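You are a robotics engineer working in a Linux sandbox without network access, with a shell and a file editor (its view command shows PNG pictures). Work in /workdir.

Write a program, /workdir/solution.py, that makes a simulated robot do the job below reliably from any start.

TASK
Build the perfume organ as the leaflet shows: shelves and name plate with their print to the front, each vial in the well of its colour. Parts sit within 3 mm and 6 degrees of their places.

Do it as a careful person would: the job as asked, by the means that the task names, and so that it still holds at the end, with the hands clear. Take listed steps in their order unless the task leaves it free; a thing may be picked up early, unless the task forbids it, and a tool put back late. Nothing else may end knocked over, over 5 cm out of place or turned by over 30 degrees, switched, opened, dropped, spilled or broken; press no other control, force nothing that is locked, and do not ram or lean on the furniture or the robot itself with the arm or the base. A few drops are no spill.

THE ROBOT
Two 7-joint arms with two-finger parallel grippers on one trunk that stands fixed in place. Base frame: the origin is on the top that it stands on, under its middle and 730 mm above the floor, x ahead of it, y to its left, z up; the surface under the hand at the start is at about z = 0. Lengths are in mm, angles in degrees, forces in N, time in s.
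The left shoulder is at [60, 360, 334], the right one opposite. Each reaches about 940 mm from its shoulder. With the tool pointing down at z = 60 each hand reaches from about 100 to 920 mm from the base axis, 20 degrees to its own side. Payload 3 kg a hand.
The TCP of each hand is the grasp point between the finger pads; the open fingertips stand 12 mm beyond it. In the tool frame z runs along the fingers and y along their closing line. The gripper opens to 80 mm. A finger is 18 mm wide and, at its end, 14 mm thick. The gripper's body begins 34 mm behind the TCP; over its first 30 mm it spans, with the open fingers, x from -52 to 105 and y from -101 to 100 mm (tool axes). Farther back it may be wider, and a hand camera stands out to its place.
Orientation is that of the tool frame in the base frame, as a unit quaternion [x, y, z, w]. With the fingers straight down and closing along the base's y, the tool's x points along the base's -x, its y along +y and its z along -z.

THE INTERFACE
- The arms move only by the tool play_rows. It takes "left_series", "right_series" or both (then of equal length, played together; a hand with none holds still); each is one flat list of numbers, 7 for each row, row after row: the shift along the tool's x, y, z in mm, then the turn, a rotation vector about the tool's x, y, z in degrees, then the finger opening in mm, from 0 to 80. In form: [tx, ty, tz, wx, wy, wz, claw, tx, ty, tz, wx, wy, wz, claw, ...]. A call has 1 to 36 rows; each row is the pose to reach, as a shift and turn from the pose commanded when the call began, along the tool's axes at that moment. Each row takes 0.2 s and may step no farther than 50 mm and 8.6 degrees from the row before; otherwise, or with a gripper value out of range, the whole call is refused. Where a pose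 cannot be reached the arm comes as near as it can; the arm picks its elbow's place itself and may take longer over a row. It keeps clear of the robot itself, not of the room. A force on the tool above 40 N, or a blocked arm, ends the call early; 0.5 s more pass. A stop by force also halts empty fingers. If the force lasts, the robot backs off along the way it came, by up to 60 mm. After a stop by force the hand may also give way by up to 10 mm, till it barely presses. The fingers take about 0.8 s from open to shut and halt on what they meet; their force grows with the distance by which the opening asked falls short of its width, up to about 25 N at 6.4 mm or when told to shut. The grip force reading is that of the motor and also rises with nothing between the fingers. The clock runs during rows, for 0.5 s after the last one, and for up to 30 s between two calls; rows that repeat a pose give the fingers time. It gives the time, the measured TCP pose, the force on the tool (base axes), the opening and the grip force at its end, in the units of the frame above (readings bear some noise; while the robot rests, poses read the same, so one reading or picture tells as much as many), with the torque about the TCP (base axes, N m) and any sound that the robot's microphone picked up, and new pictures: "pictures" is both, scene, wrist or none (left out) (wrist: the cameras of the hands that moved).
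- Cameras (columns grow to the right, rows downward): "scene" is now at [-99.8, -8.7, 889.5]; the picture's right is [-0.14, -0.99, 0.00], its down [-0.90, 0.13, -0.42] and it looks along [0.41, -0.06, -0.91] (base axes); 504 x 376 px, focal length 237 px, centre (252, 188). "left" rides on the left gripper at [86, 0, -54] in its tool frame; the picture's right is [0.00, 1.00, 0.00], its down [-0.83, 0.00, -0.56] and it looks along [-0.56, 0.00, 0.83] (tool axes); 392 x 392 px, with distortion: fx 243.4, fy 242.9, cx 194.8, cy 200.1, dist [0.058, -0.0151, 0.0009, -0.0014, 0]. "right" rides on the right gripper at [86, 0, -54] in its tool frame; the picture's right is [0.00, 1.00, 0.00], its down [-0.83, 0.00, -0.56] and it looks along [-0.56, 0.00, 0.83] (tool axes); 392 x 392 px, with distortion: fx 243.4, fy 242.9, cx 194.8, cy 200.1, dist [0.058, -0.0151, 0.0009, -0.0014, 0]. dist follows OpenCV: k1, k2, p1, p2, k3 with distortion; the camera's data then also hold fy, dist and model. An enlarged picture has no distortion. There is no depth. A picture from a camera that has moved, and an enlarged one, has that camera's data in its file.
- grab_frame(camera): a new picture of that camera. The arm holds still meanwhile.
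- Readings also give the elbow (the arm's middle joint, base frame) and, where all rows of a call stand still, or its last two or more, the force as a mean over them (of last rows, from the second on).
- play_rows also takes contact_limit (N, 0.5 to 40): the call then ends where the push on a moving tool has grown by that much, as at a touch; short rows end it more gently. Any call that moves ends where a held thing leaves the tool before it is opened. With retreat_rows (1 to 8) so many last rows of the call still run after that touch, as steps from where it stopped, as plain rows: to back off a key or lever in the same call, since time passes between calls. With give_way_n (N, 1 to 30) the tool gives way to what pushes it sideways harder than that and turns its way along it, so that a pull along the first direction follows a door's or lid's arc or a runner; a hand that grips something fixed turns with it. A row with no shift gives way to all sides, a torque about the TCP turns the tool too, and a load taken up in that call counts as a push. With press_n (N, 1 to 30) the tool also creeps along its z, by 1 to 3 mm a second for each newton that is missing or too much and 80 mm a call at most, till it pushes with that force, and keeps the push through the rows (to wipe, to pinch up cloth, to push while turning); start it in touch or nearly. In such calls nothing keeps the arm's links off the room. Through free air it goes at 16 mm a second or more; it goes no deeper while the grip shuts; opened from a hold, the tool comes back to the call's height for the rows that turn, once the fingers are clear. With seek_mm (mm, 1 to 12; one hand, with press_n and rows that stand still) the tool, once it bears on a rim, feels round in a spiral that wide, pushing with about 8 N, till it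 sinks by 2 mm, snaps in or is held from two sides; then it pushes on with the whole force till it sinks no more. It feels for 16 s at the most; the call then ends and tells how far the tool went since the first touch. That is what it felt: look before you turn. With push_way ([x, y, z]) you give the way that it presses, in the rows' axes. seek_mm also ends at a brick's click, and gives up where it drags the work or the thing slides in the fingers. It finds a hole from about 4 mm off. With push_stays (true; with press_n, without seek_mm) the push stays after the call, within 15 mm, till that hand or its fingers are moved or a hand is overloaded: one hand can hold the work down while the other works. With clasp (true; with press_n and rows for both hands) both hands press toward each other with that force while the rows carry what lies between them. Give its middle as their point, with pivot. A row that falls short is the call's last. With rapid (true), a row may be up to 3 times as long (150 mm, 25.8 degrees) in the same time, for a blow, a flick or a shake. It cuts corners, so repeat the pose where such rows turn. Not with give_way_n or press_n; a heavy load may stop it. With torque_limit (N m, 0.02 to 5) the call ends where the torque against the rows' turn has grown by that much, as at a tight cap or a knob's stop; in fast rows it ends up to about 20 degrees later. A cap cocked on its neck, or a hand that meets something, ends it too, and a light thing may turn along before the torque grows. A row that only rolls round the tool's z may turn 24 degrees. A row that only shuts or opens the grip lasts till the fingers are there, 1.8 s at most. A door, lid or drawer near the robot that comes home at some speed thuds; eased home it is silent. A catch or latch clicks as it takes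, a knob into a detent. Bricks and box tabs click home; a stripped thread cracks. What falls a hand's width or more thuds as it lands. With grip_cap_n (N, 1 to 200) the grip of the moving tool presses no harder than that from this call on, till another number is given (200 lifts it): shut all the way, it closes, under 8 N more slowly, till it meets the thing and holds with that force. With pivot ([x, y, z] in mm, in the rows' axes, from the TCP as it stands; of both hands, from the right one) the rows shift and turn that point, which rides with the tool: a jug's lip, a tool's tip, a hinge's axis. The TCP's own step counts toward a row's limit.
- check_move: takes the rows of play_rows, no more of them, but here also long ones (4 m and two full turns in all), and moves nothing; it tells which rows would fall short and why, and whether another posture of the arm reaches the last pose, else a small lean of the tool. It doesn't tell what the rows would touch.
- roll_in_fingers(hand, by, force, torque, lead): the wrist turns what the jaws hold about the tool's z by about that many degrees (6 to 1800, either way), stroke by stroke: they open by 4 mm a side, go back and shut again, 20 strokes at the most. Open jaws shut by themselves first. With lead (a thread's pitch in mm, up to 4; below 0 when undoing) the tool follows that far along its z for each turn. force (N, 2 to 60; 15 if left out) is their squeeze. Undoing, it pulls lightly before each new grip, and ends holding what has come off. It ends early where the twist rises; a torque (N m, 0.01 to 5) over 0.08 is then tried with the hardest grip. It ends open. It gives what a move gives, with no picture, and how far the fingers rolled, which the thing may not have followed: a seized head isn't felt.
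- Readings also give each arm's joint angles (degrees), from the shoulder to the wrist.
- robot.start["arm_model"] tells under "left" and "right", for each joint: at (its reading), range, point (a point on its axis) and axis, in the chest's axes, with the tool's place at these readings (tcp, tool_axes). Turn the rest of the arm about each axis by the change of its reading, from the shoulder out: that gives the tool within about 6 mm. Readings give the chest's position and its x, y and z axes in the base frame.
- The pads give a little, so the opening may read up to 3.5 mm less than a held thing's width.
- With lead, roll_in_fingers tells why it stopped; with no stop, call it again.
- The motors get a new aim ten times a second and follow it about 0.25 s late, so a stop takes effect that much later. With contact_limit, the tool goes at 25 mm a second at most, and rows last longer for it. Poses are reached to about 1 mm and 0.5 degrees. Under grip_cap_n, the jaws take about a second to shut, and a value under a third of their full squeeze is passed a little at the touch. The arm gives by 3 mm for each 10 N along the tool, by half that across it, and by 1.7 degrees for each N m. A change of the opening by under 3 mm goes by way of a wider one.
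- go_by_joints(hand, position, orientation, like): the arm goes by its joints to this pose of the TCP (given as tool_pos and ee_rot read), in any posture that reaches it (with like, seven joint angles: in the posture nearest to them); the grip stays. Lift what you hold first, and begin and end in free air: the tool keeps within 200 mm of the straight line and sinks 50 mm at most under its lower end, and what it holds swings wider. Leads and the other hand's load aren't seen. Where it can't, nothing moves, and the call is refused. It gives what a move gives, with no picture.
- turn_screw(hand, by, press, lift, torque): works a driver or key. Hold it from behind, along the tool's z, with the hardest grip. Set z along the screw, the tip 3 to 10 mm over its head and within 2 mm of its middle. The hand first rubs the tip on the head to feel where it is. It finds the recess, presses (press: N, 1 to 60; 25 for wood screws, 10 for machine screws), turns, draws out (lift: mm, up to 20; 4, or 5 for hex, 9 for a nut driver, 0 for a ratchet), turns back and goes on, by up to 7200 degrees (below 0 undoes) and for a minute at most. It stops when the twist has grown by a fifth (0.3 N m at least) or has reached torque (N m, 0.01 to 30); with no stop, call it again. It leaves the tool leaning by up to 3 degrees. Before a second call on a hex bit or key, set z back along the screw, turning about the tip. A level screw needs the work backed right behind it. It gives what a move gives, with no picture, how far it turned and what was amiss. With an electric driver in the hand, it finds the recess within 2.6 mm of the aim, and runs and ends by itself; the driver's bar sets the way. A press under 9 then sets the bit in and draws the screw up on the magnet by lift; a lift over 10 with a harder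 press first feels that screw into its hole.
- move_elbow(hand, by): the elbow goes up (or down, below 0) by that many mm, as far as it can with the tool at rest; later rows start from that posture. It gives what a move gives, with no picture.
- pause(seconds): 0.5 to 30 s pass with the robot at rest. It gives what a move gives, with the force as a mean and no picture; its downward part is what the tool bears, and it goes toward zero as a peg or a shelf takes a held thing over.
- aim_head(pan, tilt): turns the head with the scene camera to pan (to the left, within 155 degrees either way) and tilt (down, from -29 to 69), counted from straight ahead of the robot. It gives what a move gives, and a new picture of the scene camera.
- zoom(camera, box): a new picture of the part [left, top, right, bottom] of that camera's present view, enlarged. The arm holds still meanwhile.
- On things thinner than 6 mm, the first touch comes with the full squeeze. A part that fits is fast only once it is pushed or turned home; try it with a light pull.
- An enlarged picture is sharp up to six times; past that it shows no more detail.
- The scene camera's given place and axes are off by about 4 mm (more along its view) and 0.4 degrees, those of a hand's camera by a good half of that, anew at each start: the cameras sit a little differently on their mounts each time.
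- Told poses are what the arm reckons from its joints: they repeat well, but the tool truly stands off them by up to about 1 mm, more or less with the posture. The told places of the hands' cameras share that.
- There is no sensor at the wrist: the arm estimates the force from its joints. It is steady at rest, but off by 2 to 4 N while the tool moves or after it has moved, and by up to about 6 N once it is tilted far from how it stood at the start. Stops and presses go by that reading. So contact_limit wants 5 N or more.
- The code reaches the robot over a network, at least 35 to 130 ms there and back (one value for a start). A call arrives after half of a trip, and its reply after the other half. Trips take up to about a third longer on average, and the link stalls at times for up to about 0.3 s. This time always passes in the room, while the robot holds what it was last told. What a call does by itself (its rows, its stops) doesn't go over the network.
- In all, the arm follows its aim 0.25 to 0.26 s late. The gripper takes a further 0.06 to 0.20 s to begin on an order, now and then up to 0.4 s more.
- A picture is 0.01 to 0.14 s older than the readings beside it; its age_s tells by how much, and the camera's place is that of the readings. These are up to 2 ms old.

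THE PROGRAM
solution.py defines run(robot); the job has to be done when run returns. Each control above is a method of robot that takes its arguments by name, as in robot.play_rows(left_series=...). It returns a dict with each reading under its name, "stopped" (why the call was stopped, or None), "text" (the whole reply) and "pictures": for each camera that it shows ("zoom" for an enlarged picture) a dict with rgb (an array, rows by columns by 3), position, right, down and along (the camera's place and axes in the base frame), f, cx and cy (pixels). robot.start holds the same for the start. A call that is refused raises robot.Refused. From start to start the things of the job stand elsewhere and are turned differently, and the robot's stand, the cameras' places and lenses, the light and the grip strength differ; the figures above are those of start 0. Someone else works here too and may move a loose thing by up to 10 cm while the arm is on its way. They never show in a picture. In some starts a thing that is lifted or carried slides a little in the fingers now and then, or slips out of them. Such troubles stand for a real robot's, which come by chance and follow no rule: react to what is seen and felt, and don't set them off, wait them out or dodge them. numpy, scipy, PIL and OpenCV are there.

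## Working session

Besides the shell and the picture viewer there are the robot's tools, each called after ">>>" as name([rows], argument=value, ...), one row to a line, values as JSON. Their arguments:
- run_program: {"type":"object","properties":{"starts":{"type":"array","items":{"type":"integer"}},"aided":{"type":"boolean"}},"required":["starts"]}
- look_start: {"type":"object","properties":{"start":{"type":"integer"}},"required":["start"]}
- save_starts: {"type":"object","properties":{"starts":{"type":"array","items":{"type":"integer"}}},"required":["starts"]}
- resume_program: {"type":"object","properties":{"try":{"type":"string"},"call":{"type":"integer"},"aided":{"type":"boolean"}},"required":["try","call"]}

Start 0 reads:
clock: 0.0
left_tool_pos: [622.7, 180.3, 335.8]
left_ee_rot: [0.0, 1.0, 0.0, 0.0]
left_ft_force: [0.0, 0.0, 0.0]
left_moment: [0.0, 0.0, 0.0]
left_finger_gap: 79.9
left_gripper_force: 0.0
left_joint angles: [13.3, 7.3, 4.7, 108.8, -0.7, 63.9, 18.2]
left_elbow: [177.1, 326.0, 636.9]
right_tool_pos: [447.8, -334.9, 265.7]
right_ee_rot: [-0.001, 1.0, 0.0, 0.0]
right_ft_force: [0.0, 0.0, 0.0]
right_moment: [0.0, 0.0, 0.0]
right_finger_gap: 79.9
right_gripper_force: 0.1
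right_joint angles: [1.1, -22.8, 2.6, 152.9, 1.3, 49.8, 2.6]
right_elbow: [14.0, -356.9, 657.2]
chest position: [-0.0, 0.0, 334.1]
chest axes: [[1.0, 0.0004, 0.0], [-0.0004, 1.0, 0.0], [0.0, 0.0, 1.0]]
head pan, tilt: [-8.2, 65.3]
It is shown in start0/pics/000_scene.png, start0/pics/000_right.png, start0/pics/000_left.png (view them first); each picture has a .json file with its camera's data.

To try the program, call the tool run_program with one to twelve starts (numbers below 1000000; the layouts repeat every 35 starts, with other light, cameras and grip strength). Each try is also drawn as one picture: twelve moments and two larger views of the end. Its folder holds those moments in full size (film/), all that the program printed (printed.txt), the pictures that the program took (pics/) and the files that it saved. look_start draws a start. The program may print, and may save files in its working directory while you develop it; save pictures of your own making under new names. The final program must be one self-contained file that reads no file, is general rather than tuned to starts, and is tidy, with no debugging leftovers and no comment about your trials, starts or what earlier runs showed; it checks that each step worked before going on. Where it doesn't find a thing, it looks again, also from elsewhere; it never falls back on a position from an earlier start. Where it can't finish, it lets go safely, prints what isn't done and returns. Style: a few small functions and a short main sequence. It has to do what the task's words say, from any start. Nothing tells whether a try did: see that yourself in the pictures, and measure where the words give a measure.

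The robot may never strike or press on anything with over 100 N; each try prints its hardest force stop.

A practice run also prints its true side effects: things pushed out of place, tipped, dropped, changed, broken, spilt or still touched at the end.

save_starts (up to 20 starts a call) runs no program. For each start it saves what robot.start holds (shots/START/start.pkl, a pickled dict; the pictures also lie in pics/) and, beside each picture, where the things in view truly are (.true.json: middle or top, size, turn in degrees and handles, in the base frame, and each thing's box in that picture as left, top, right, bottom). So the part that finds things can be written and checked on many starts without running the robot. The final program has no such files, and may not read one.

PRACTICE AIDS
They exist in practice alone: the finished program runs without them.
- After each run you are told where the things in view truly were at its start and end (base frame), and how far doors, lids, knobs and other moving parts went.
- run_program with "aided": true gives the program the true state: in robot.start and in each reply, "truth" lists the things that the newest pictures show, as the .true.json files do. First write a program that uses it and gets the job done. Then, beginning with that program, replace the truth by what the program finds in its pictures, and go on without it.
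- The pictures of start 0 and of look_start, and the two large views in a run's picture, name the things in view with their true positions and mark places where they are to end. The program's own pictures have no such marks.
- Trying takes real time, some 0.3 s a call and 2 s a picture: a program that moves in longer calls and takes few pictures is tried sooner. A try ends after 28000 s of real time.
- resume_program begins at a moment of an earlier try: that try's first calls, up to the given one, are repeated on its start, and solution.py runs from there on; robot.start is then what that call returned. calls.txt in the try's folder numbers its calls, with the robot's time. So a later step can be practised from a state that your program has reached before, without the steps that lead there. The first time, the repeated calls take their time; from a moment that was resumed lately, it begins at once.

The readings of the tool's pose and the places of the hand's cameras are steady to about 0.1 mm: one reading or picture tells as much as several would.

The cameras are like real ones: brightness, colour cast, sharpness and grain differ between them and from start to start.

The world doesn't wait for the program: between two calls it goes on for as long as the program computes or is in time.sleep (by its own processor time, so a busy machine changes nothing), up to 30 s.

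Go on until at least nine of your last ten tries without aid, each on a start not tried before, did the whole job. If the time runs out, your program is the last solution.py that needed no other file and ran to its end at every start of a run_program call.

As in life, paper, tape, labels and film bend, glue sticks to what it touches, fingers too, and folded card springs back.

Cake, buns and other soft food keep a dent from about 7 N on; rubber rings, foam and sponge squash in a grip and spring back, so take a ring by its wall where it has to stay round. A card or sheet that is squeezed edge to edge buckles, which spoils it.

```bash
cd /workdir; ls -laR . | head -60; cat start0/pics/*.json; nproc; free -g; python3 -V
```

```text
.:
total 16
drwxr-xr-x  4 agent agent 4096 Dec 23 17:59 .
drwxr-xr-x 22 root  root  4096 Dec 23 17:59 ..
drwxr-xr-x  2 agent agent 4096 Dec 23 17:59 pics
drwxr-xr-x  3 agent agent 4096 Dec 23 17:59 start0

./pics:
total 8
drwxr-xr-x 2 agent agent 4096 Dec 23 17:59 .
drwxr-xr-x 4 agent agent 4096 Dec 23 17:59 ..

./start0:
total 12
drwxr-xr-x 3 agent agent 4096 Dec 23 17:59 .
drwxr-xr-x 4 agent agent 4096 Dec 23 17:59 ..
drwxr-xr-x 2 agent agent 4096 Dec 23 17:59 pics

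./start0/pics:
total 700
drwxr-xr-x 2 agent agent   4096 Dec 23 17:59 .
drwxr-xr-x 3 agent agent   4096 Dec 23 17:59 ..
-rw-r--r-- 1 agent agent    270 Jan  1  1970 000_left.json
-rw-r--r-- 1 agent agent 215807 Jan  1  1970 000_left.png
-rw-r--r-- 1 agent agent    271 Jan  1  1970 000_right.json
-rw-r--r-- 1 agent agent 198057 Jan  1  1970 000_right.png
-rw-r--r-- 1 agent agent    192 Jan  1  1970 000_scene.json
-rw-r--r-- 1 agent agent 276728 Jan  1  1970 000_scene.png
{"position": [537.3, 180.0, 390.5], "right": [-0.0018, 1.0, 0.0014], "down": [0.8266, 0.0007, 0.5629], "along": [0.5629, 0.0021, -0.8266], "f": 243.4, "cx": 194.8, "cy": 200.1, "fy": 242.9, "dist": [0.058, -0.0151, 0.0009, -0.0014, 0], "model": "radial", "age_s": 0.078}{"position": [362.3, -334.3, 319.7], "right": [-0.0027, 1.0, 0.0008], "down": [0.8262, 0.0018, 0.5634], "along": [0.5634, 0.0022, -0.8262], "f": 243.4, "cx": 194.8, "cy": 200.1, "fy": 242.9, "dist": [0.058, -0.0151, 0.0009, -0.0014, 0], "model": "radial", "age_s": 0.076}{"position": [-99.8, -8.7, 889.5], "right": [-0.143, -0.9897, 0.0], "down": [-0.8995, 0.13, -0.4172], "along": [0.4129, -0.0597, -0.9088], "f": 236.6, "cx": 252.0, "cy": 188.0, "age_s": 0.076}2
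               total        used        free      shared  buff/cache   available
Mem:               3           0           3           0           0           3
Swap:              0           0           0
Python 3.13.15
```

View /workdir/start0/pics/000_scene.png

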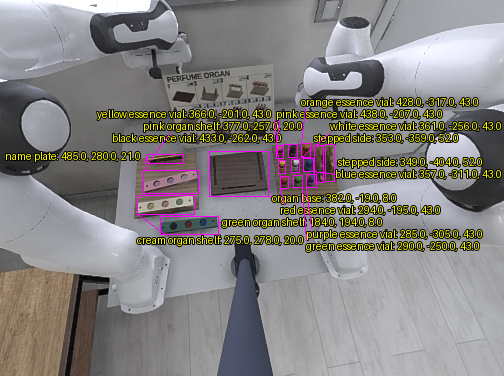

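View /workdir/start0/pics/000_right.png

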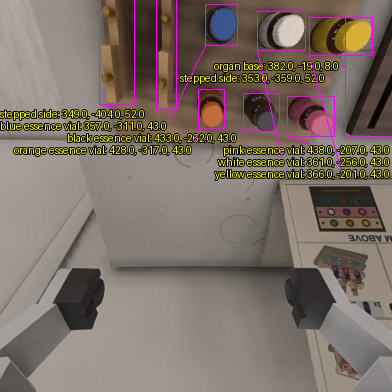

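View /workdir/start0/pics/000_left.png

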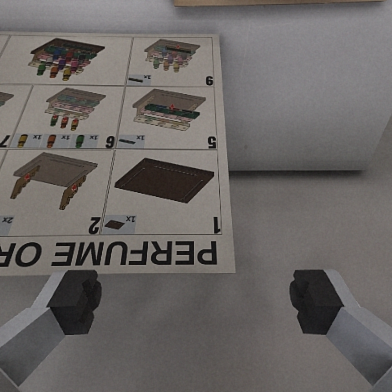

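>>> save_starts(starts=[0,1,2,3,4,5,6,7,8,9,10,11,12,13,14,15,16,17,18,19])

```text
shots/0: start.pkl, pics/000_scene.true.json, pics/000_right.true.json, pics/000_left.true.json
shots/1: start.pkl, pics/000_scene.true.json, pics/000_right.true.json, pics/000_left.true.json
shots/2: start.pkl, pics/000_scene.true.json, pics/000_right.true.json, pics/000_left.true.json
shots/3: start.pkl, pics/000_scene.true.json, pics/000_right.true.json, pics/000_left.true.json
shots/4: start.pkl, pics/000_scene.true.json, pics/000_right.true.json, pics/000_left.true.json
shots/5: start.pkl, pics/000_scene.true.json, pics/000_right.true.json, pics/000_left.true.json
shots/6: start.pkl, pics/000_scene.true.json, pics/000_right.true.json, pics/000_left.true.json
shots/7: start.pkl, pics/000_scene.true.json, pics/000_right.true.json, pics/000_left.true.json
shots/8: start.pkl, pics/000_scene.true.json, pics/000_right.true.json, pics/000_left.true.json
shots/9: start.pkl, pics/000_scene.true.json, pics/000_right.true.json, pics/000_left.true.json
shots/10: start.pkl, pics/000_scene.true.json, pics/000_right.true.json, pics/000_left.true.json
shots/11: start.pkl, pics/000_scene.true.json, pics/000_right.true.json, pics/000_left.true.json
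shots/12: start.pkl, pics/000_scene.true.json, pics/000_right.true.json, pics/000_left.true.json
shots/13: start.pkl, pics/000_scene.true.json, pics/000_right.true.json, pics/000_left.true.json
shots/14: start.pkl, pics/000_scene.true.json, pics/000_right.true.json, pics/000_left.true.json
shots/15: start.pkl, pics/000_scene.true.json, pics/000_right.true.json, pics/000_left.true.json
shots/16: start.pkl, pics/000_scene.true.json, pics/000_right.true.json, pics/000_left.true.json
shots/17: start.pkl, pics/000_scene.true.json, pics/000_right.true.json, pics/000_left.true.json
shots/18: start.pkl, pics/000_scene.true.json, pics/000_right.true.json, pics/000_left.true.json
shots/19: start.pkl, pics/000_scene.true.json, pics/000_right.true.json, pics/000_left.true.json
```

>>> look_start(start=1)

```text
clock: 0.0
left_tool_pos: [507.9, 101.5, 324.8]
left_ee_rot: [-0.001, 1.0, -0.001, 0.0]
left_ft_force: [0.0, 0.0, 0.0]
left_moment: [0.0, 0.0, 0.0]
left_finger_gap: 79.9
left_gripper_force: 0.1
left_joint angles: [12.5, -4.9, 17.1, 125.2, 1.8, 59.5, 28.7]
left_elbow: [104.9, 325.1, 656.0]
right_tool_pos: [502.1, -339.8, 266.3]
right_ee_rot: [-0.001, 1.0, 0.0, 0.0]
right_ft_force: [0.0, 0.0, 0.0]
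right_moment: [0.0, 0.0, 0.0]
right_finger_gap: 79.9
right_gripper_force: 0.2
right_joint angles: [1.8, -13.0, 0.8, 143.6, 0.3, 49.4, 2.3]
right_elbow: [69.0, -359.1, 659.9]
chest position: [0.1, -0.0, 334.1]
chest axes: [[1.0, 0.0004, 0.0], [-0.0004, 1.0, 0.0], [0.0, 0.0, 1.0]]
head pan, tilt: [2.7, 62.2]
pictures: runs/002_start1/pics/000_scene.png, runs/002_start1/pics/000_right.png, runs/002_start1/pics/000_left.png
```

```bash
cd /workdir; ls -R shots/0; cat shots/0/pics/000_scene.true.json; python3 -c "
import pickle
d=pickle.load(open('shots/0/start.pkl','rb'))
for k,v in d.items():
    if k=='pictures':
        for c,p in v.items(): print(c,{a:(b if a!='rgb' else b.shape) for a,b in p.items()})
    else: print(k,repr(v))
"; pip list 2>/dev/null
```

```text
shots/0:
pics
start.pkl

shots/0/pics:
000_left.json
000_left.png
000_left.true.json
000_right.json
000_right.png
000_right.true.json
000_scene.json
000_scene.png
000_scene.true.json
{"time_s": 0.0, "things": [{"name": "organ base", "centre": [382.0, -19.0, 8.0], "size": [230.0, 184.0, 16.0], "yaw": -92.0, "tilt": 0, "foot_top_z": [0.0, 16.0], "box": [209, 151, 268, 196]}, {"name": "stepped side", "centre": [353.0, -359.0, 52.0], "size": [8.0, 132.0, 96.0], "yaw": -95.0, "tilt": 0, "foot_top_z": [4.0, 100.0], "box": [314, 145, 323, 182]}, {"name": "stepped side", "centre": [349.0, -404.0, 52.0], "size": [8.0, 132.0, 96.0], "yaw": -95.0, "tilt": 0, "foot_top_z": [4.0, 100.0], "box": [325, 144, 334, 181]}, {"name": "green organ shelf", "centre": [184.0, 194.0, 8.0], "size": [216.0, 42.0, 16.0], "yaw": -91.0, "tilt": 0, "foot_top_z": [0.0, 16.0], "box": [160, 216, 218, 234]}, {"name": "black essence vial", "centre": [433.0, -262.0, 43.0], "size": [27.0, 27.0, 68.0], "yaw": -95.0, "tilt": 0, "foot_top_z": [9.0, 77.0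], "box": [288, 144, 297, 157]}, {"name": "red essence vial", "centre": [294.0, -195.0, 43.0], "size": [27.0, 27.0, 68.0], "yaw": -95.0, "tilt": 0, "foot_top_z": [9.0, 77.0], "box": [280, 176, 288, 188]}, {"name": "blue essence vial", "centre": [357.0, -311.0, 43.0], "size": [27.0, 27.0, 68.0], "yaw": -95.0, "tilt": 0, "foot_top_z": [9.0, 77.0], "box": [303, 158, 313, 171]}, {"name": "pink organ shelf", "centre": [377.0, 257.0, 20.0], "size": [216.0, 42.0, 16.0], "yaw": -82.0, "tilt": 0, "foot_top_z": [12.0, 28.0], "box": [143, 170, 198, 193]}, {"name": "pink essence vial", "centre": [438.0, -207.0, 43.0], "size": [27.0, 27.0, 68.0], "yaw": -95.0, "tilt": 0, "foot_top_z": [9.0, 77.0], "box": [276, 145, 283, 158]}, {"name": "purple essence vial", "centre": [285.0, -305.0, 43.0], "size": [27.0, 27.0, 68.0], "yaw": -95.0, "tilt": 0, "foot_top_z": [9.0, 77.0], "box": [306, 174, 316, 187]}, {"name": "white essence vial", "centre": [361.0, -256.0, 43.0], "size": [27.0, 27.0, 68.0], "yaw": -95.0, "tilt": 0, "foot_top_z": [9.0, 77.0], "box": [291, 159, 299, 172]}, {"name": "cream organ shelf", "centre": [275.0, 278.0, 20.0], "size": [216.0, 42.0, 16.0], "yaw": -90.0, "tilt": 0, "foot_top_z": [12.0, 28.0], "box": [137, 195, 194, 214]}, {"name": "yellow essence vial", "centre": [366.0, -201.0, 43.0], "size": [27.0, 27.0, 68.0], "yaw": -95.0, "tilt": 0, "foot_top_z": [9.0, 77.0], "box": [278, 160, 285, 173]}, {"name": "orange essence vial", "centre": [428.0, -317.0, 43.0], "size": [27.0, 27.0, 68.0], "yaw": -95.0, "tilt": 0, "foot_top_z": [9.0, 77.0], "box": [301, 143, 310, 157]}, {"name": "green essence vial", "centre": [290.0, -250.0, 43.0], "size": [27.0, 27.0, 68.0], "yaw": -95.0, "tilt": 0, "foot_top_z": [9.0, 77.0], "box": [293, 175, 302, 187]}, {"name": "name plate", "centre":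 [485.0, 280.0, 21.0], "size": [140.0, 6.0, 34.0], "yaw": -90.0, "tilt": 0, "foot_top_z": [4.0, 38.0], "box": [147, 154, 183, 163]}]}stopped None
text 'clock: 0.0\nleft_tool_pos: [622.7, 180.3, 335.8]\nleft_ee_rot: [0.0, 1.0, 0.0, 0.0]\nleft_ft_force: [0.0, 0.0, 0.0]\nleft_moment: [0.0, 0.0, 0.0]\nleft_finger_gap: 79.9\nleft_gripper_force: 0.0\nleft_joint angles: [13.3, 7.3, 4.7, 108.8, -0.7, 63.9, 18.2]\nleft_elbow: [177.1, 326.0, 636.9]\nright_tool_pos: [447.8, -334.9, 265.7]\nright_ee_rot: [-0.001, 1.0, 0.0, 0.0]\nright_ft_force: [0.0, 0.0, 0.0]\nright_moment: [0.0, 0.0, 0.0]\nright_finger_gap: 79.9\nright_gripper_force: 0.1\nright_joint angles: [1.1, -22.8, 2.6, 152.9, 1.3, 49.8, 2.6]\nright_elbow: [14.0, -356.9, 657.2]\nchest position: [-0.0, 0.0, 334.1]\nchest axes: [[1.0, 0.0004, 0.0], [-0.0004, 1.0, 0.0], [0.0, 0.0, 1.0]]\nhead pan, tilt: [-8.2, 65.3]'
clock 0.0
left_tool_pos [622.7, 180.3, 335.8]
left_ee_rot [0.0, 1.0, 0.0, 0.0]
left_ft_force [0.0, 0.0, 0.0]
left_moment [0.0, 0.0, 0.0]
left_finger_gap 79.9
left_gripper_force 0.0
left_joint angles [13.3, 7.3, 4.7, 108.8, -0.7, 63.9, 18.2]
left_elbow [177.1, 326.0, 636.9]
right_tool_pos [447.8, -334.9, 265.7]
right_ee_rot [-0.001, 1.0, 0.0, 0.0]
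right_ft_force [0.0, 0.0, 0.0]
right_moment [0.0, 0.0, 0.0]
right_finger_gap 79.9
right_gripper_force 0.1
right_joint angles [1.1, -22.8, 2.6, 152.9, 1.3, 49.8, 2.6]
right_elbow [14.0, -356.9, 657.2]
chest position [-0.0, 0.0, 334.1]
chest axes [[1.0, 0.0004, 0.0], [-0.0004, 1.0, 0.0], [0.0, 0.0, 1.0]]
head pan, tilt [-8.2, 65.3]
scene {'position': array([-99.8,  -8.7, 889.5]), 'right': array([-0.143 , -0.9897,  0.    ]), 'down': array([-0.8995,  0.13  , -0.4172]), 'along': array([ 0.4129, -0.0597, -0.9088]), 'f': 236.6, 'cx': 252.0, 'cy': 188.0, 'age_s': 0.076, 'rgb': (376, 504, 3)}
right {'position': array([ 362.3, -334.3,  319.7]), 'right': array([-2.7e-03,  1.0e+00,  8.0e-04]), 'down': array([0.8262, 0.0018, 0.5634]), 'along': array([ 0.5634,  0.0022, -0.8262]), 'f': 243.4, 'cx': 194.8, 'cy': 200.1, 'fy': 242.9, 'dist': array([ 0.058 , -0.0151,  0.0009, -0.0014,  0.    ]), 'model': 'radial', 'age_s': 0.076, 'rgb': (392, 392, 3)}
left {'position': array([537.3, 180. , 390.5]), 'right': array([-0.0018,  1.    ,  0.0014]), 'down': array([8.266e-01, 7.000e-04, 5.629e-01]), 'along': array([ 0.5629,  0.0021, -0.8266]), 'f': 243.4, 'cx': 194.8, 'cy': 200.1, 'fy': 242.9, 'dist': array([ 0.058 , -0.0151,  0.0009, -0.0014,  0.    ]), 'model': 'radial', 'age_s': 0.078, 'rgb': (392, 392, 3)}
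arm_model {'left': {'at': [13.27, 7.25, 4.67, 108.81, -0.65, 63.95, 18.2], 'range': [[-164.0, 164.0], [-99.0, 99.0], [-164.0, 164.0], [6.0, 174.0], [-164.0, 164.0], [-33.0, 179.0], [-209.0, 119.0]], 'point': [[60.0, 360.0, 0.0], [60.0, 360.0, 0.0], [98.8, 350.8, 313.5], [176.7, 325.6, 303.1], [539.2, 207.5, 208.7], [539.2, 207.5, 208.7], [622.8, 180.0, 101.7]], 'axis': [[0.0, 0.0, -1.0], [0.2295, 0.9733, 0.0], [-0.1228, 0.029, -0.992], [0.3073, 0.9516, -0.0103], [-0.8536, 0.2804, 0.4389], [0.3121, 0.9501, 0.0], [-0.0003, 0.0001, 1.0]], 'slides': [False, False, False, False, False, False, False], 'tcp': [622.8, 180.0, 1.7], 'tool_axes': [[-1.0, -0.0003, -0.0003], [-0.0003, 1.0, -0.0001], [0.0003, -0.0001, -1.0]]}, 'right': {'at': [1.1, -22.8, 2.64, 152.95, 1.29, 49.8, 2.63], 'range': [[-164.0, 164.0], [-99.0, 99.0], [-164.0, 164.0], [6.0, 174.0], [-164.0, 164.0], [-33.0, 179.0], [-209.0, 119.0]], 'point': [[60.0, -360.0, 0.0], [60.0, -360.0, 0.0], [-62.4, -362.3, 291.3], [13.5, -357.1, 323.3], [359.6, -339.0, 138.6], [359.6, -339.0, 138.6], [447.6, -335.0, 31.7]], 'axis': [[0.0, 0.0, 1.0], [-0.0191, 0.9998, 0.0], [-0.3874, -0.0074, 0.9219], [-0.0615, 0.9979, -0.0178], [0.7634, 0.0356, -0.645], [-0.047, 0.9989, -0.0006], [0.0007, -0.0005, -1.0]], 'slides': [False, False, False, False, False, False, False], 'tcp': [447.7, -335.0, -68.3], 'tool_axes': [[-1.0, -0.0012, -0.0007], [-0.0012, 1.0, -0.0005], [0.0007, -0.0005, -1.0]]}}
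```

View /workdir/runs/002_start1/pics/000_scene.png

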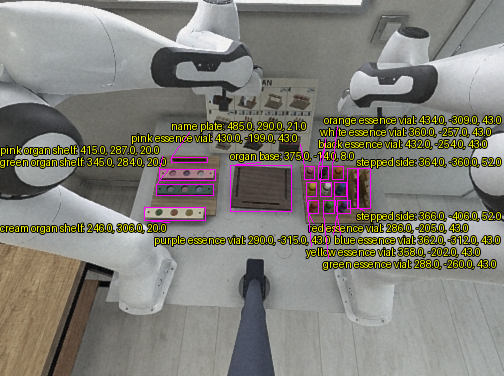

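```bash
cd /workdir; mkdir -p dev; cat > dev/mont.py <<'E'
import sys
from PIL import Image
def mont(files,out,cols,scale=1,crop=None):
    ims=[Image.open(f).convert('RGB') for f in files]
    if crop: ims=[i.crop(crop) for i in ims]
    w=int(max(i.width for i in ims)*scale);h=int(max(i.height for i in ims)*scale)
    rows=(len(ims)+cols-1)//cols
    M=Image.new('RGB',(w*cols,h*rows))
    for k,i in enumerate(ims):
        M.paste(i.resize((int(i.width*scale),int(i.height*scale)),Image.LANCZOS),(k%cols*w,k//cols*h))
    M.save(out)
if __name__=='__main__':
    mont(sys.argv[4:],sys.argv[1],int(sys.argv[2]),float(sys.argv[3]))
E
python3 -c "
import sys; sys.path.insert(0,'dev')
from mont import mont
mont([f'shots/{i}/pics/000_scene.png' for i in range(20)],'dev/m.png',4,1.3,(100,40,420,270))
import json
for i in range(20):
    t=json.load(open(f'shots/{i}/pics/000_scene.true.json'))['things']
    print(i,'; '.join(f\"{x['name'].split()[0]}{'S' if 'shelf' in x['name'] else ''} {[int(c) for c in x['centre']]} {x['yaw']:.0f} {x['tilt'] or ''}\" for x in sorted(t,key=lambda x:x['name'].split()[-1]) if 'vial' not in x['name']))
    print('     ','; '.join(f\"{x['name'].split()[0]} {[int(c) for c in x['centre']]}\" for x in t if 'vial' in x['name']))
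print({(x['name'],tuple(x['size'])) for i in range(20) for x in json.load(open(f'shots/{i}/pics/000_scene.true.json'))['things']})
"
```

```text
0 organ [382, -19, 8] -92 ; name [485, 280, 21] -90 ; greenS [184, 194, 8] -91 ; pinkS [377, 257, 20] -82 ; creamS [275, 278, 20] -90 ; stepped [353, -359, 52] -95 ; stepped [349, -404, 52] -95 
      black [433, -262, 43]; red [294, -195, 43]; blue [357, -311, 43]; pink [438, -207, 43]; purple [285, -305, 43]; white [361, -256, 43]; yellow [366, -201, 43]; orange [428, -317, 43]; green [290, -250, 43]
1 organ [375, -14, 8] -91 ; name [485, 290, 21] -88 ; greenS [345, 284, 20] -88 ; pinkS [415, 287, 20] -88 ; creamS [246, 306, 20] 92 ; stepped [364, -360, 52] -88 ; stepped [366, -406, 52] -88 
      black [432, -254, 43]; red [286, -205, 43]; blue [362, -312, 43]; pink [430, -199, 43]; purple [290, -315, 43]; white [360, -257, 43]; yellow [358, -202, 43]; orange [434, -309, 43]; green [288, -260, 43]
2 organ [390, -15, 8] -90 ; name [488, 265, 21] -90 ; greenS [348, 265, 20] -90 ; pinkS [418, 265, 20] -90 ; creamS [180, 84, 8] 75 ; stepped [370, -364, 52] -84 ; stepped [374, -410, 52] -84 
      black [430, -254, 43]; red [281, -214, 43]; blue [365, -316, 43]; pink [425, -199, 43]; purple [293, -324, 43]; white [359, -262, 43]; yellow [353, -207, 43]; orange [436, -309, 43]; green [287, -269, 43]
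3 organ [339, -41, 8] 1 ; name [488, 265, 21] -90 ; greenS [348, 265, 20] -90 ; pinkS [418, 265, 20] -90 ; creamS [214, 185, 16] -68 23; stepped [355, -356, 52] -92 ; stepped [353, -402, 52] -92 
      black [431, -256, 43]; red [290, -195, 43]; blue [357, -308, 43]; pink [433, -201, 43]; purple [285, -305, 43]; white [359, -253, 43]; yellow [361, -198, 43]; orange [429, -311, 43]; green [287, -250, 43]
4 organ [380, -10, 8] -90 ; name [482, 270, 21] -87 ; greenS [342, 262, 20] -87 ; pinkS [412, 266, 20] -87 ; creamS [199, 213, 17] -149 5; stepped [344, -340, 52] -96 ; stepped [340, -386, 52] -96 
      black [426, -245, 43]; red [288, -176, 43]; blue [349, -292, 43]; pink [431, -190, 43]; purple [277, -285, 43]; white [354, -238, 43]; yellow [360, -183, 43]; orange [420, -299, 43]; green [283, -231, 43]
5 organ [414, -9, 8] 95 ; name [488, 265, 21] -90 ; greenS [348, 265, 20] -90 ; pinkS [418, 265, 20] -90 ; creamS [218, 265, 8] -92 ; stepped [364, -341, 52] -92 ; stepped [362, -387, 52] -92 
      black [440, -241, 43]; red [299, -180, 43]; blue [366, -293, 43]; pink [443, -186, 43]; purple [294, -290, 43]; white [368, -238, 43]; yellow [371, -183, 43]; orange [438, -296, 43]; green [296, -235, 43]
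6 organ [211, 8, 8] -82 ; name [467, 321, 21] -81 ; greenS [328, 299, 20] -81 ; pinkS [390, 348, 20] -86 ; creamS [259, 288, 20] -81 ; stepped [355, -333, 52] -88 ; stepped [357, -379, 52] -88 
      black [423, -227, 43]; red [277, -178, 43]; blue [353, -285, 43]; pink [421, -172, 43]; purple [281, -288, 43]; white [351, -230, 43]; yellow [349, -175, 43]; orange [425, -282, 43]; green [279, -233, 43]
7 organ [321, -7, 8] 83 ; name [487, 265, 21] -91 ; greenS [351, 341, 20] -93 ; pinkS [417, 267, 20] -91 ; creamS [224, 281, 16] -81 11; stepped [373, -337, 52] -90 ; stepped [373, -383, 52] -90 
      black [445, -234, 43]; red [301, -179, 43]; blue [373, -289, 43]; pink [445, -179, 43]; purple [301, -289, 43]; white [373, -234, 43]; yellow [373, -179, 43]; orange [445, -289, 43]; green [301, -234, 43]
8 organ [317, -22, 8] -167 ; name [488, 265, 21] -90 ; greenS [335, 215, 20] 90 ; pinkS [430, 226, 20] -85 ; creamS [207, 236, 8] -91 ; stepped [336, -366, 52] -98 ; stepped [329, -412, 52] -98 
      black [422, -275, 43]; red [288, -199, 43]; blue [343, -319, 43]; pink [430, -220, 43]; purple [271, -308, 43]; white [351, -264, 43]; yellow [359, -210, 43]; orange [414, -329, 43]; green [280, -254, 43]
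9 organ [380, -10, 8] -90 ; name [486, 264, 21] -91 ; greenS [303, 230, 20] 98 ; pinkS [406, 289, 20] 76 ; creamS [207, 128, 8] -84 ; stepped [355, -340, 52] -95 ; stepped [351, -386, 52] -95 
      black [436, -244, 43]; red [298, -176, 43]; blue [359, -292, 43]; pink [441, -189, 43]; purple [288, -286, 43]; white [364, -237, 43]; yellow [369, -183, 43]; orange [431, -299, 43]; green [293, -231, 43]
10 organ [388, 6, 8] -83 ; name [471, 275, 21] -100 ; greenS [333, 299, 20] -100 ; pinkS [430, 318, 20] 81 ; creamS [209, 373, 17] 118 6; stepped [368, -369, 52] -88 ; stepped [370, -415, 52] -88 
      black [436, -264, 43]; red [291, -214, 43]; blue [366, -321, 43]; pink [434, -209, 43]; purple [294, -324, 43]; white [364, -266, 43]; yellow [363, -211, 43]; orange [438, -319, 43]; green [293, -269, 43]
11 organ [313, 2, 8] 1 ; name [482, 248, 21] -94 ; greenS [342, 257, 20] -94 ; pinkS [412, 253, 20] -94 ; creamS [218, 342, 17] -140 6; stepped [367, -338, 52] -87 ; stepped [370, -384, 52] -87 
      black [434, -232, 43]; red [287, -184, 43]; blue [365, -290, 43]; pink [431, -177, 43]; purple [293, -294, 43]; white [362, -235, 43]; yellow [359, -180, 43]; orange [437, -287, 43]; green [290, -239, 43]
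12 organ [416, -28, 8] -85 ; name [477, 264, 21] -88 ; greenS [338, 258, 20] -88 ; pinkS [407, 261, 20] -88 ; creamS [206, 327, 16] -67 8; stepped [363, -357, 52] -92 ; stepped [361, -403, 52] -92 
      black [439, -257, 43]; red [297, -197, 43]; blue [365, -309, 43]; pink [441, -202, 43]; purple [293, -306, 43]; white [367, -254, 43]; yellow [369, -199, 43]; orange [437, -312, 43]; green [295, -252, 43]
13 organ [407, -1, 8] -94 ; name [488, 265, 21] -90 ; greenS [348, 265, 20] -90 ; pinkS [408, 264, 20] 90 ; creamS [202, 21, 8] -96 ; stepped [337, -336, 52] -96 ; stepped [333, -382, 52] -96 
      black [419, -241, 43]; red [282, -172, 43]; blue [342, -288, 43]; pink [425, -186, 43]; purple [271, -281, 43]; white [348, -234, 43]; yellow [353, -179, 43]; orange [414, -296, 43]; green [276, -226, 43]
14 organ [398, 3, 8] -87 ; name [488, 265, 21] -90 ; greenS [235, 344, 19] -148 6; pinkS [448, 352, 20] -91 ; creamS [185, 92, 15] -124 5; stepped [370, -354, 52] -90 ; stepped [370, -400, 52] -90 
      black [442, -252, 43]; red [298, -196, 43]; blue [370, -306, 43]; pink [442, -197, 43]; purple [298, -306, 43]; white [370, -251, 43]; yellow [370, -196, 43]; orange [442, -307, 43]; green [298, -251, 43]
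15 organ [351, -14, 8] 21 ; name [487, 270, 21] -89 ; greenS [347, 268, 20] -89 ; pinkS [417, 269, 20] -89 ; creamS [194, 272, 14] 74 17; stepped [345, -351, 52] -89 ; stepped [346, -397, 52] -89 
      black [414, -246, 43]; red [269, -194, 43]; blue [343, -303, 43]; pink [413, -191, 43]; purple [272, -304, 43]; white [342, -248, 43]; yellow [341, -193, 43]; orange [415, -301, 43]; green [270, -249, 43]
16 organ [338, -16, 8] 174 ; name [482, 287, 21] -89 ; greenS [342, 285, 20] -89 ; pinkS [412, 286, 20] -89 ; creamS [245, 348, 20] 109 ; stepped [369, -370, 52] -91 ; stepped [369, -416, 52] -91 
      black [443, -268, 43]; red [300, -211, 43]; blue [370, -322, 43]; pink [444, -213, 43]; purple [298, -321, 43]; white [371, -267, 43]; yellow [372, -212, 43]; orange [442, -323, 43]; green [299, -266, 43]
17 organ [301, -27, 8] 80 ; name [488, 265, 21] -90 ; greenS [348, 265, 20] -90 ; pinkS [418, 265, 20] -90 ; creamS [273, 299, 20] 82 ; stepped [375, -365, 52] -85 ; stepped [379, -411, 52] -85 
      black [438, -256, 43]; red [290, -213, 43]; blue [371, -317, 43]; pink [434, -202, 43]; purple [299, -323, 43]; white [367, -262, 43]; yellow [362, -207, 43]; orange [443, -311, 43]; green [295, -268, 43]
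18 organ [327, 9, 8] 84 ; name [482, 283, 21] -90 ; greenS [342, 284, 20] -90 ; pinkS [417, 342, 20] -89 ; creamS [216, 310, 18] -49 6; stepped [388, -335, 52] -92 ; stepped [387, -381, 52] -92 
      black [463, -234, 43]; red [321, -175, 43]; blue [390, -287, 43]; pink [465, -179, 43]; purple [318, -285, 43]; white [391, -232, 43]; yellow [393, -177, 43]; orange [462, -289, 43]; green [319, -230, 43]
19 organ [405, -9, 8] -92 ; name [489, 264, 21] -90 ; greenS [317, 298, 20] -90 ; pinkS [419, 275, 20] 82 ; creamS [206, 197, 8] 89 ; stepped [326, -356, 52] -109 ; stepped [311, -400, 52] -109 
      black [427, -282, 43]; red [309, -183, 43]; blue [341, -311, 43]; pink [445, -230, 43]; purple [273, -287, 43]; white [359, -259, 43]; yellow [377, -207, 43]; orange [410, -334, 43]; green [291, -235, 43]
{('black essence vial', (27.0, 27.0, 68.0)), ('cream organ shelf', (216.0, 42.0, 16.0)), ('orange essence vial', (27.0, 27.0, 68.0)), ('green essence vial', (27.0, 27.0, 68.0)), ('organ base', (230.0, 184.0, 16.0)), ('red essence vial', (27.0, 27.0, 68.0)), ('name plate', (140.0, 6.0, 34.0)), ('blue essence vial', (27.0, 27.0, 68.0)), ('pink organ shelf', (216.0, 42.0, 16.0)), ('stepped side', (8.0, 132.0, 96.0)), ('purple essence vial', (27.0, 27.0, 68.0)), ('pink essence vial', (27.0, 27.0, 68.0)), ('green organ shelf', (216.0, 42.0, 16.0)), ('yellow essence vial', (27.0, 27.0, 68.0)), ('white essence vial', (27.0, 27.0, 68.0))}
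```

View /workdir/dev/m.png

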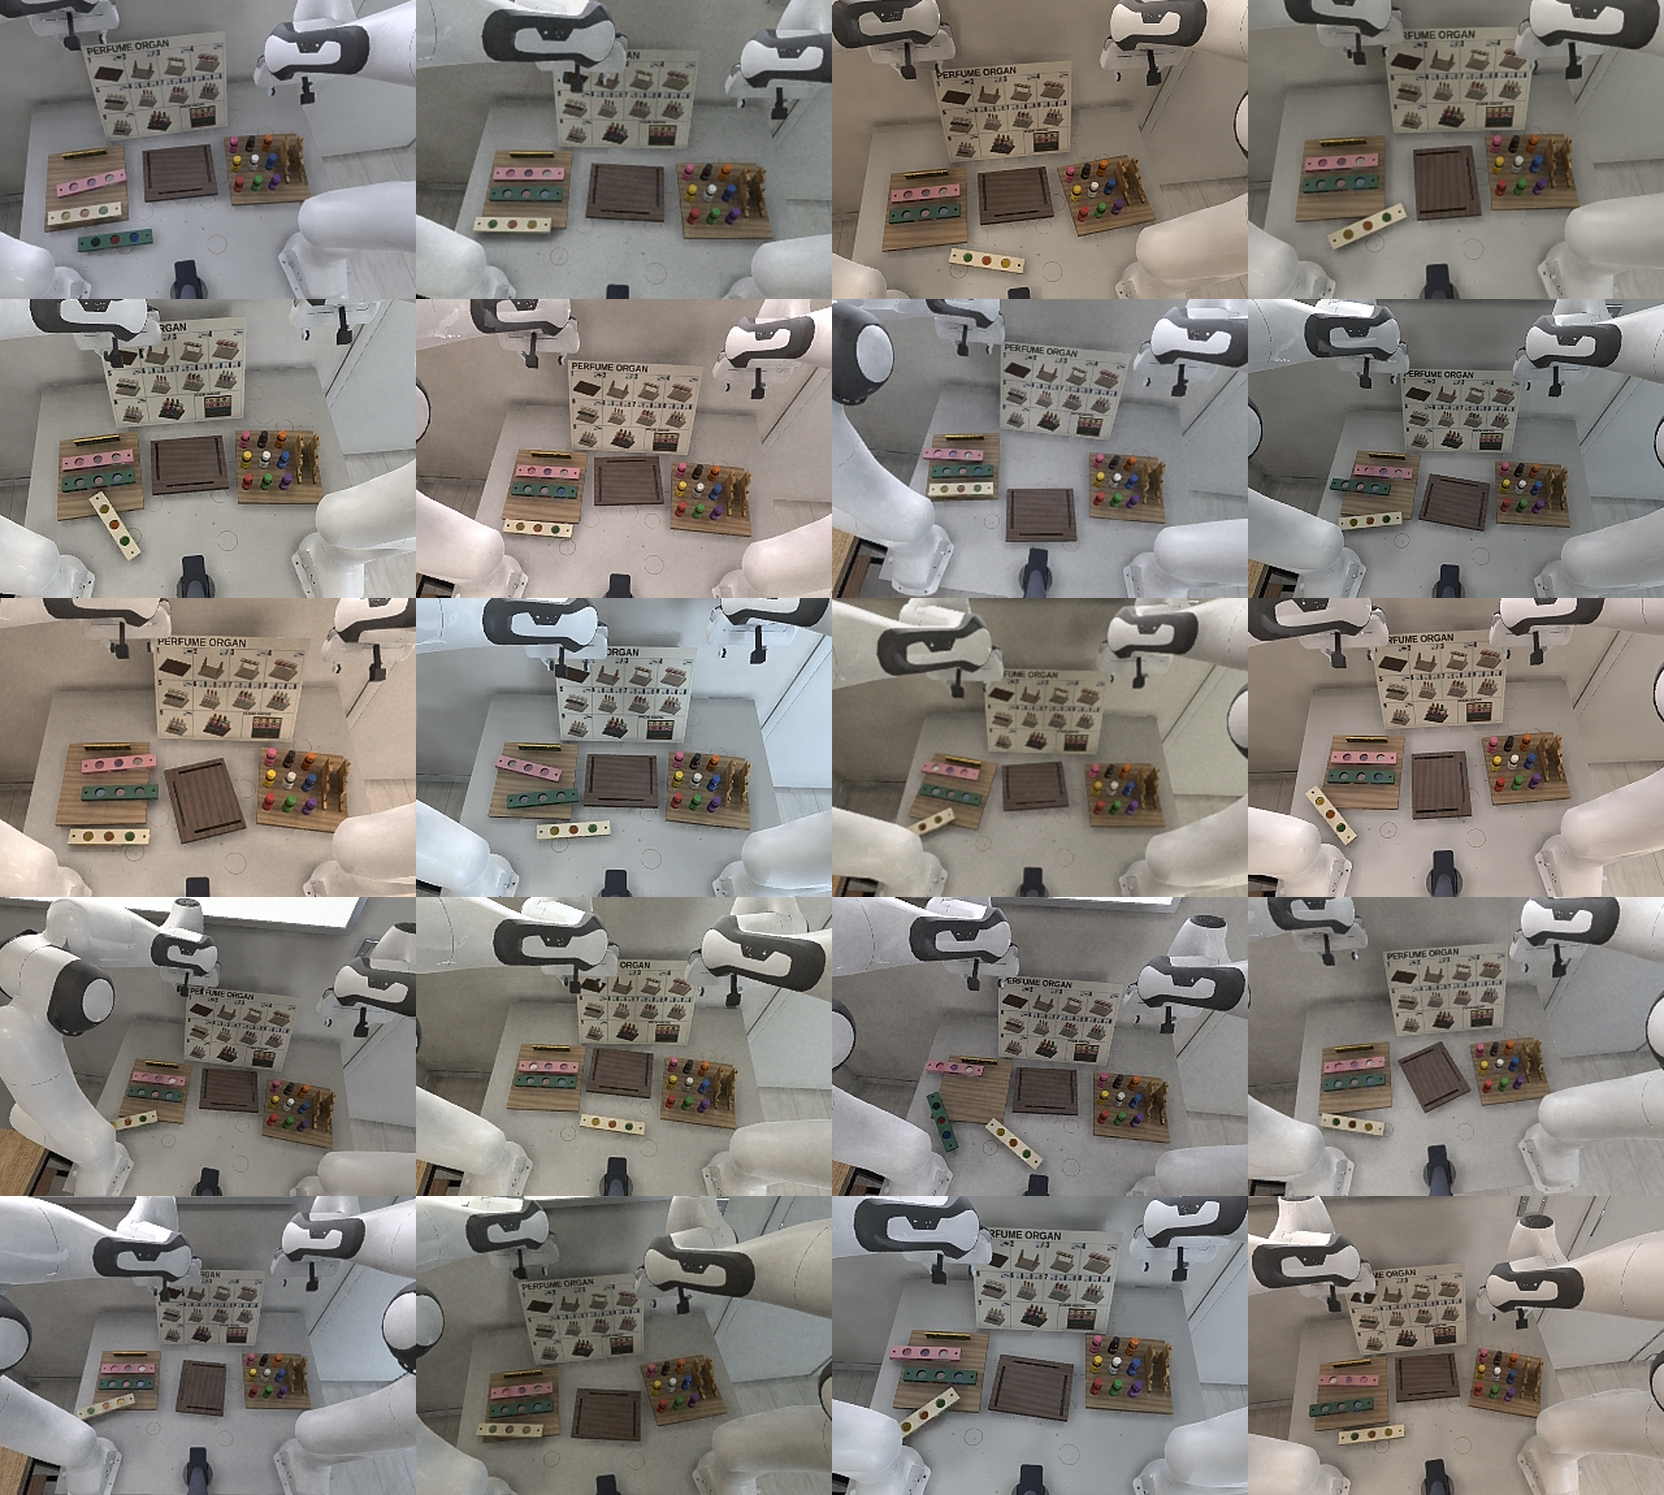

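```bash
cd /workdir; cat > solution.py <<'E'
import numpy as np, pickle
from scipy.spatial.transform import Rotation as R
def run(robot):
    print(robot.start.keys()); print(robot.start.get('truth'))
    p=robot.start['pictures']['scene']
    def proj(P):
        d=np.array(P,float)-p['position']; z=d@p['along']
        return p['cx']+p['f']*(d@p['right'])/z, p['cy']+p['f']*(d@p['down'])/z
    for box in [(160,62,280,152),(160,62,220,107),(220,62,280,107),(163,100,223,145),(220,100,280,145),(200,140,280,200),(270,135,350,195),(125,145,245,235)]:
        r=robot.zoom(camera='scene',box=list(box))
        z=r['pictures']['zoom']
        print({k:(v if k!='rgb' else v.shape) for k,v in z.items()}, r['clock'] if 'clock' in r else None)
    print(r.keys()); print(r['text'])
E
```

```text
(no output)
```

>>> run_program(starts=[0], aided=true)

```text
start 0: the program ran to its end; ended at 0 s after 8 calls; force stops 0; side effects: none; picture: runs/003_start0/film.png
truly, at the start (base frame, mm): organ base middle [382.0, -19.0, 8.0], turned -92.0 degrees; stepped side middle [353.0, -359.0, 52.0], turned -95.0 degrees; stepped side middle [349.0, -404.0, 52.0], turned -95.0 degrees; green organ shelf middle [184.0, 194.0, 8.0], turned -91.0 degrees; black essence vial middle [433.0, -262.0, 43.0], turned -95.0 degrees; red essence vial middle [294.0, -195.0, 43.0], turned -95.0 degrees; blue essence vial middle [357.0, -311.0, 43.0], turned -95.0 degrees; pink organ shelf middle [377.0, 257.0, 20.0], turned -82.0 degrees; pink essence vial middle [438.0, -207.0, 43.0], turned -95.0 degrees; purple essence vial middle [285.0, -305.0, 43.0], turned -95.0 degrees; white essence vial middle [361.0, -256.0, 43.0], turned -95.0 degrees; cream organ shelf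 middle [275.0, 278.0, 20.0], turned -90.0 degrees; yellow essence vial middle [366.0, -201.0, 43.0], turned -95.0 degrees; orange essence vial middle [428.0, -317.0, 43.0], turned -95.0 degrees; green essence vial middle [290.0, -250.0, 43.0], turned -95.0 degrees; name plate middle [485.0, 280.0, 21.0], turned -90.0 degrees
truly, at the end (base frame, mm): organ base middle [382.0, -19.0, 8.0], turned -92.0 degrees; stepped side middle [353.0, -359.0, 52.0], turned -95.0 degrees; stepped side middle [349.0, -404.0, 52.0], turned -95.0 degrees; green organ shelf middle [184.0, 194.0, 8.0], turned -91.0 degrees; black essence vial middle [433.0, -262.0, 43.0], turned -95.0 degrees; red essence vial middle [294.0, -195.0, 43.0], turned -95.0 degrees; blue essence vial middle [357.0, -311.0, 43.0], turned -95.0 degrees; pink organ shelf middle [377.0, 257.0, 20.0], turned -82.0 degrees; pink essence vial middle [438.0, -207.0, 43.0], turned -95.0 degrees; purple essence vial middle [285.0, -305.0, 43.0], turned -95.0 degrees; white essence vial middle [361.0, -256.0, 43.0], turned -95.0 degrees; cream organ shelf middle [275.0, 278.0, 20.0], turned -90.0 degrees; yellow essence vial middle [366.0, -201.0, 43.0], turned -95.0 degrees; orange essence vial middle [428.0, -317.0, 43.0], turned -95.0 degrees; green essence vial middle [290.0, -250.0, 43.0], turned -95.0 degrees; name plate middle [485.0, 280.0, 21.0], turned -90.0 degrees
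'name': 'green essence vial', 'centre': [290.0, -250.0, 43.0], 'size': [27.0, 27.0, 68.0], 'yaw': -95.0, 'tilt': 0, 'foot_top_z': [9.0, 77.0]}, {'name': 'name plate', 'centre': [485.0, 280.0, 21.0], 'size': [140.0, 6.0, 34.0], 'yaw': -90.0, 'tilt': 0, 'foot_top_z': [4.0, 38.0]}]
{'position': array([-99.8,  -8.7, 889.5]), 'right': array([-0.1433, -0.9897,  0.    ]), 'down': array([-0.8994,  0.1302, -0.4172]), 'along': array([ 0.4129, -0.0598, -0.9088]), 'f': 988.5, 'cx': 385.7, 'cy': 526.4, 'age_s': 0.082, 'rgb': (376, 504, 3)} None
{'position': array([-99.8,  -8.7, 889.5]), 'right': array([-0.1434, -0.9897,  0.    ]), 'down': array([-0.8994,  0.1304, -0.4172]), 'along': array([ 0.4129, -0.0598, -0.9088]), 'f': 1977.1, 'cx': 770.0, 'cy': 1052.8, 'age_s': 0.075, 'rgb': (376, 504, 3)} None
{'position': array([-99.8,  -8.7, 889.5]), 'right': array([-0.1435, -0.9897,  0.    ]), 'down': array([-0.8994,  0.1304, -0.4172]), 'along': array([ 0.4129, -0.0599, -0.9088]), 'f': 1977.1, 'cx': 268.7, 'cy': 1052.8, 'age_s': 0.068, 'rgb': (376, 504, 3)} None
{'position': array([-99.8,  -8.7, 889.5]), 'right': array([-0.1435, -0.9897,  0.    ]), 'down': array([-0.8994,  0.1304, -0.4172]), 'along': array([ 0.4129, -0.0598, -0.9088]), 'f': 1977.1, 'cx': 745.0, 'cy': 735.3, 'age_s': 0.085, 'rgb': (376, 504, 3)} None
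{'position': array([-99.8,  -8.7, 889.5]), 'right': array([-0.1435, -0.9897,  0.    ]), 'down': array([-0.8994,  0.1304, -0.4172]), 'along': array([ 0.4129, -0.0598, -0.9088]), 'f': 1977.1, 'cx': 268.7, 'cy': 735.3, 'age_s': 0.068, 'rgb': (376, 504, 3)} None
{'position': array([-99.8,  -8.7, 889.5]), 'right': array([-0.1434, -0.9897,  0.    ]), 'down': array([-0.8994,  0.1304, -0.4172]), 'along': array([ 0.4129, -0.0598, -0.9088]), 'f': 1482.8, 'cx': 327.2, 'cy': 300.8, 'age_s': 0.075, 'rgb': (376, 504, 3)} None
{'position': array([-99.8,  -8.7, 889.5]), 'right': array([-0.1434, -0.9897,  0.    ]), 'down': array([-0.8994,  0.1304, -0.4172]), 'along': array([ 0.4129, -0.0598, -0.9088]), 'f': 1482.8, 'cx': -111.5, 'cy': 332.1, 'age_s': 0.068, 'rgb': (376, 504, 3)} None
{'position': array([-99.8,  -8.7, 889.5]), 'right': array([-0.1434, -0.9897,  0.    ]), 'down': array([-0.8994,  0.1304, -0.4172]), 'along': array([ 0.4129, -0.0598, -0.9088]), 'f': 988.5, 'cx': 531.9, 'cy': 179.6, 'age_s': 0.094, 'rgb': (376, 504, 3)} None
dict_keys(['stopped', 'text', '4.18 times; it has an f, cx and cy of its own', 'truth', 'pictures'])
4.18 times; it has an f, cx and cy of its own
```

```bash
cd /workdir; ls runs/003_start0 runs/003_start0/pics; cat runs/003_start0/calls.txt; python3 dev/mont.py dev/m.png 2 1.7 runs/003_start0/pics/00[2-5]*zoom*.png;  python3 dev/mont.py dev/m2.png 2 1.7 runs/003_start0/pics/00[1678]*zoom*.png
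```

```text
runs/003_start0:
calls.txt
film
film.png
pics
printed.txt
solution.py

runs/003_start0/pics:
000_left.json
000_left.png
000_right.json
000_right.png
000_scene.json
000_scene.png
001_zoom.json
001_zoom.png
002_zoom.json
002_zoom.png
003_zoom.json
003_zoom.png
004_zoom.json
004_zoom.png
005_zoom.json
005_zoom.png
006_zoom.json
006_zoom.png
007_zoom.json
007_zoom.png
008_zoom.json
008_zoom.png
1 0.0 s zoom
2 0.1 s zoom
3 0.2 s zoom
4 0.2 s zoom
5 0.3 s zoom
6 0.3 s zoom
7 0.4 s zoom
8 0.4 s zoom
```

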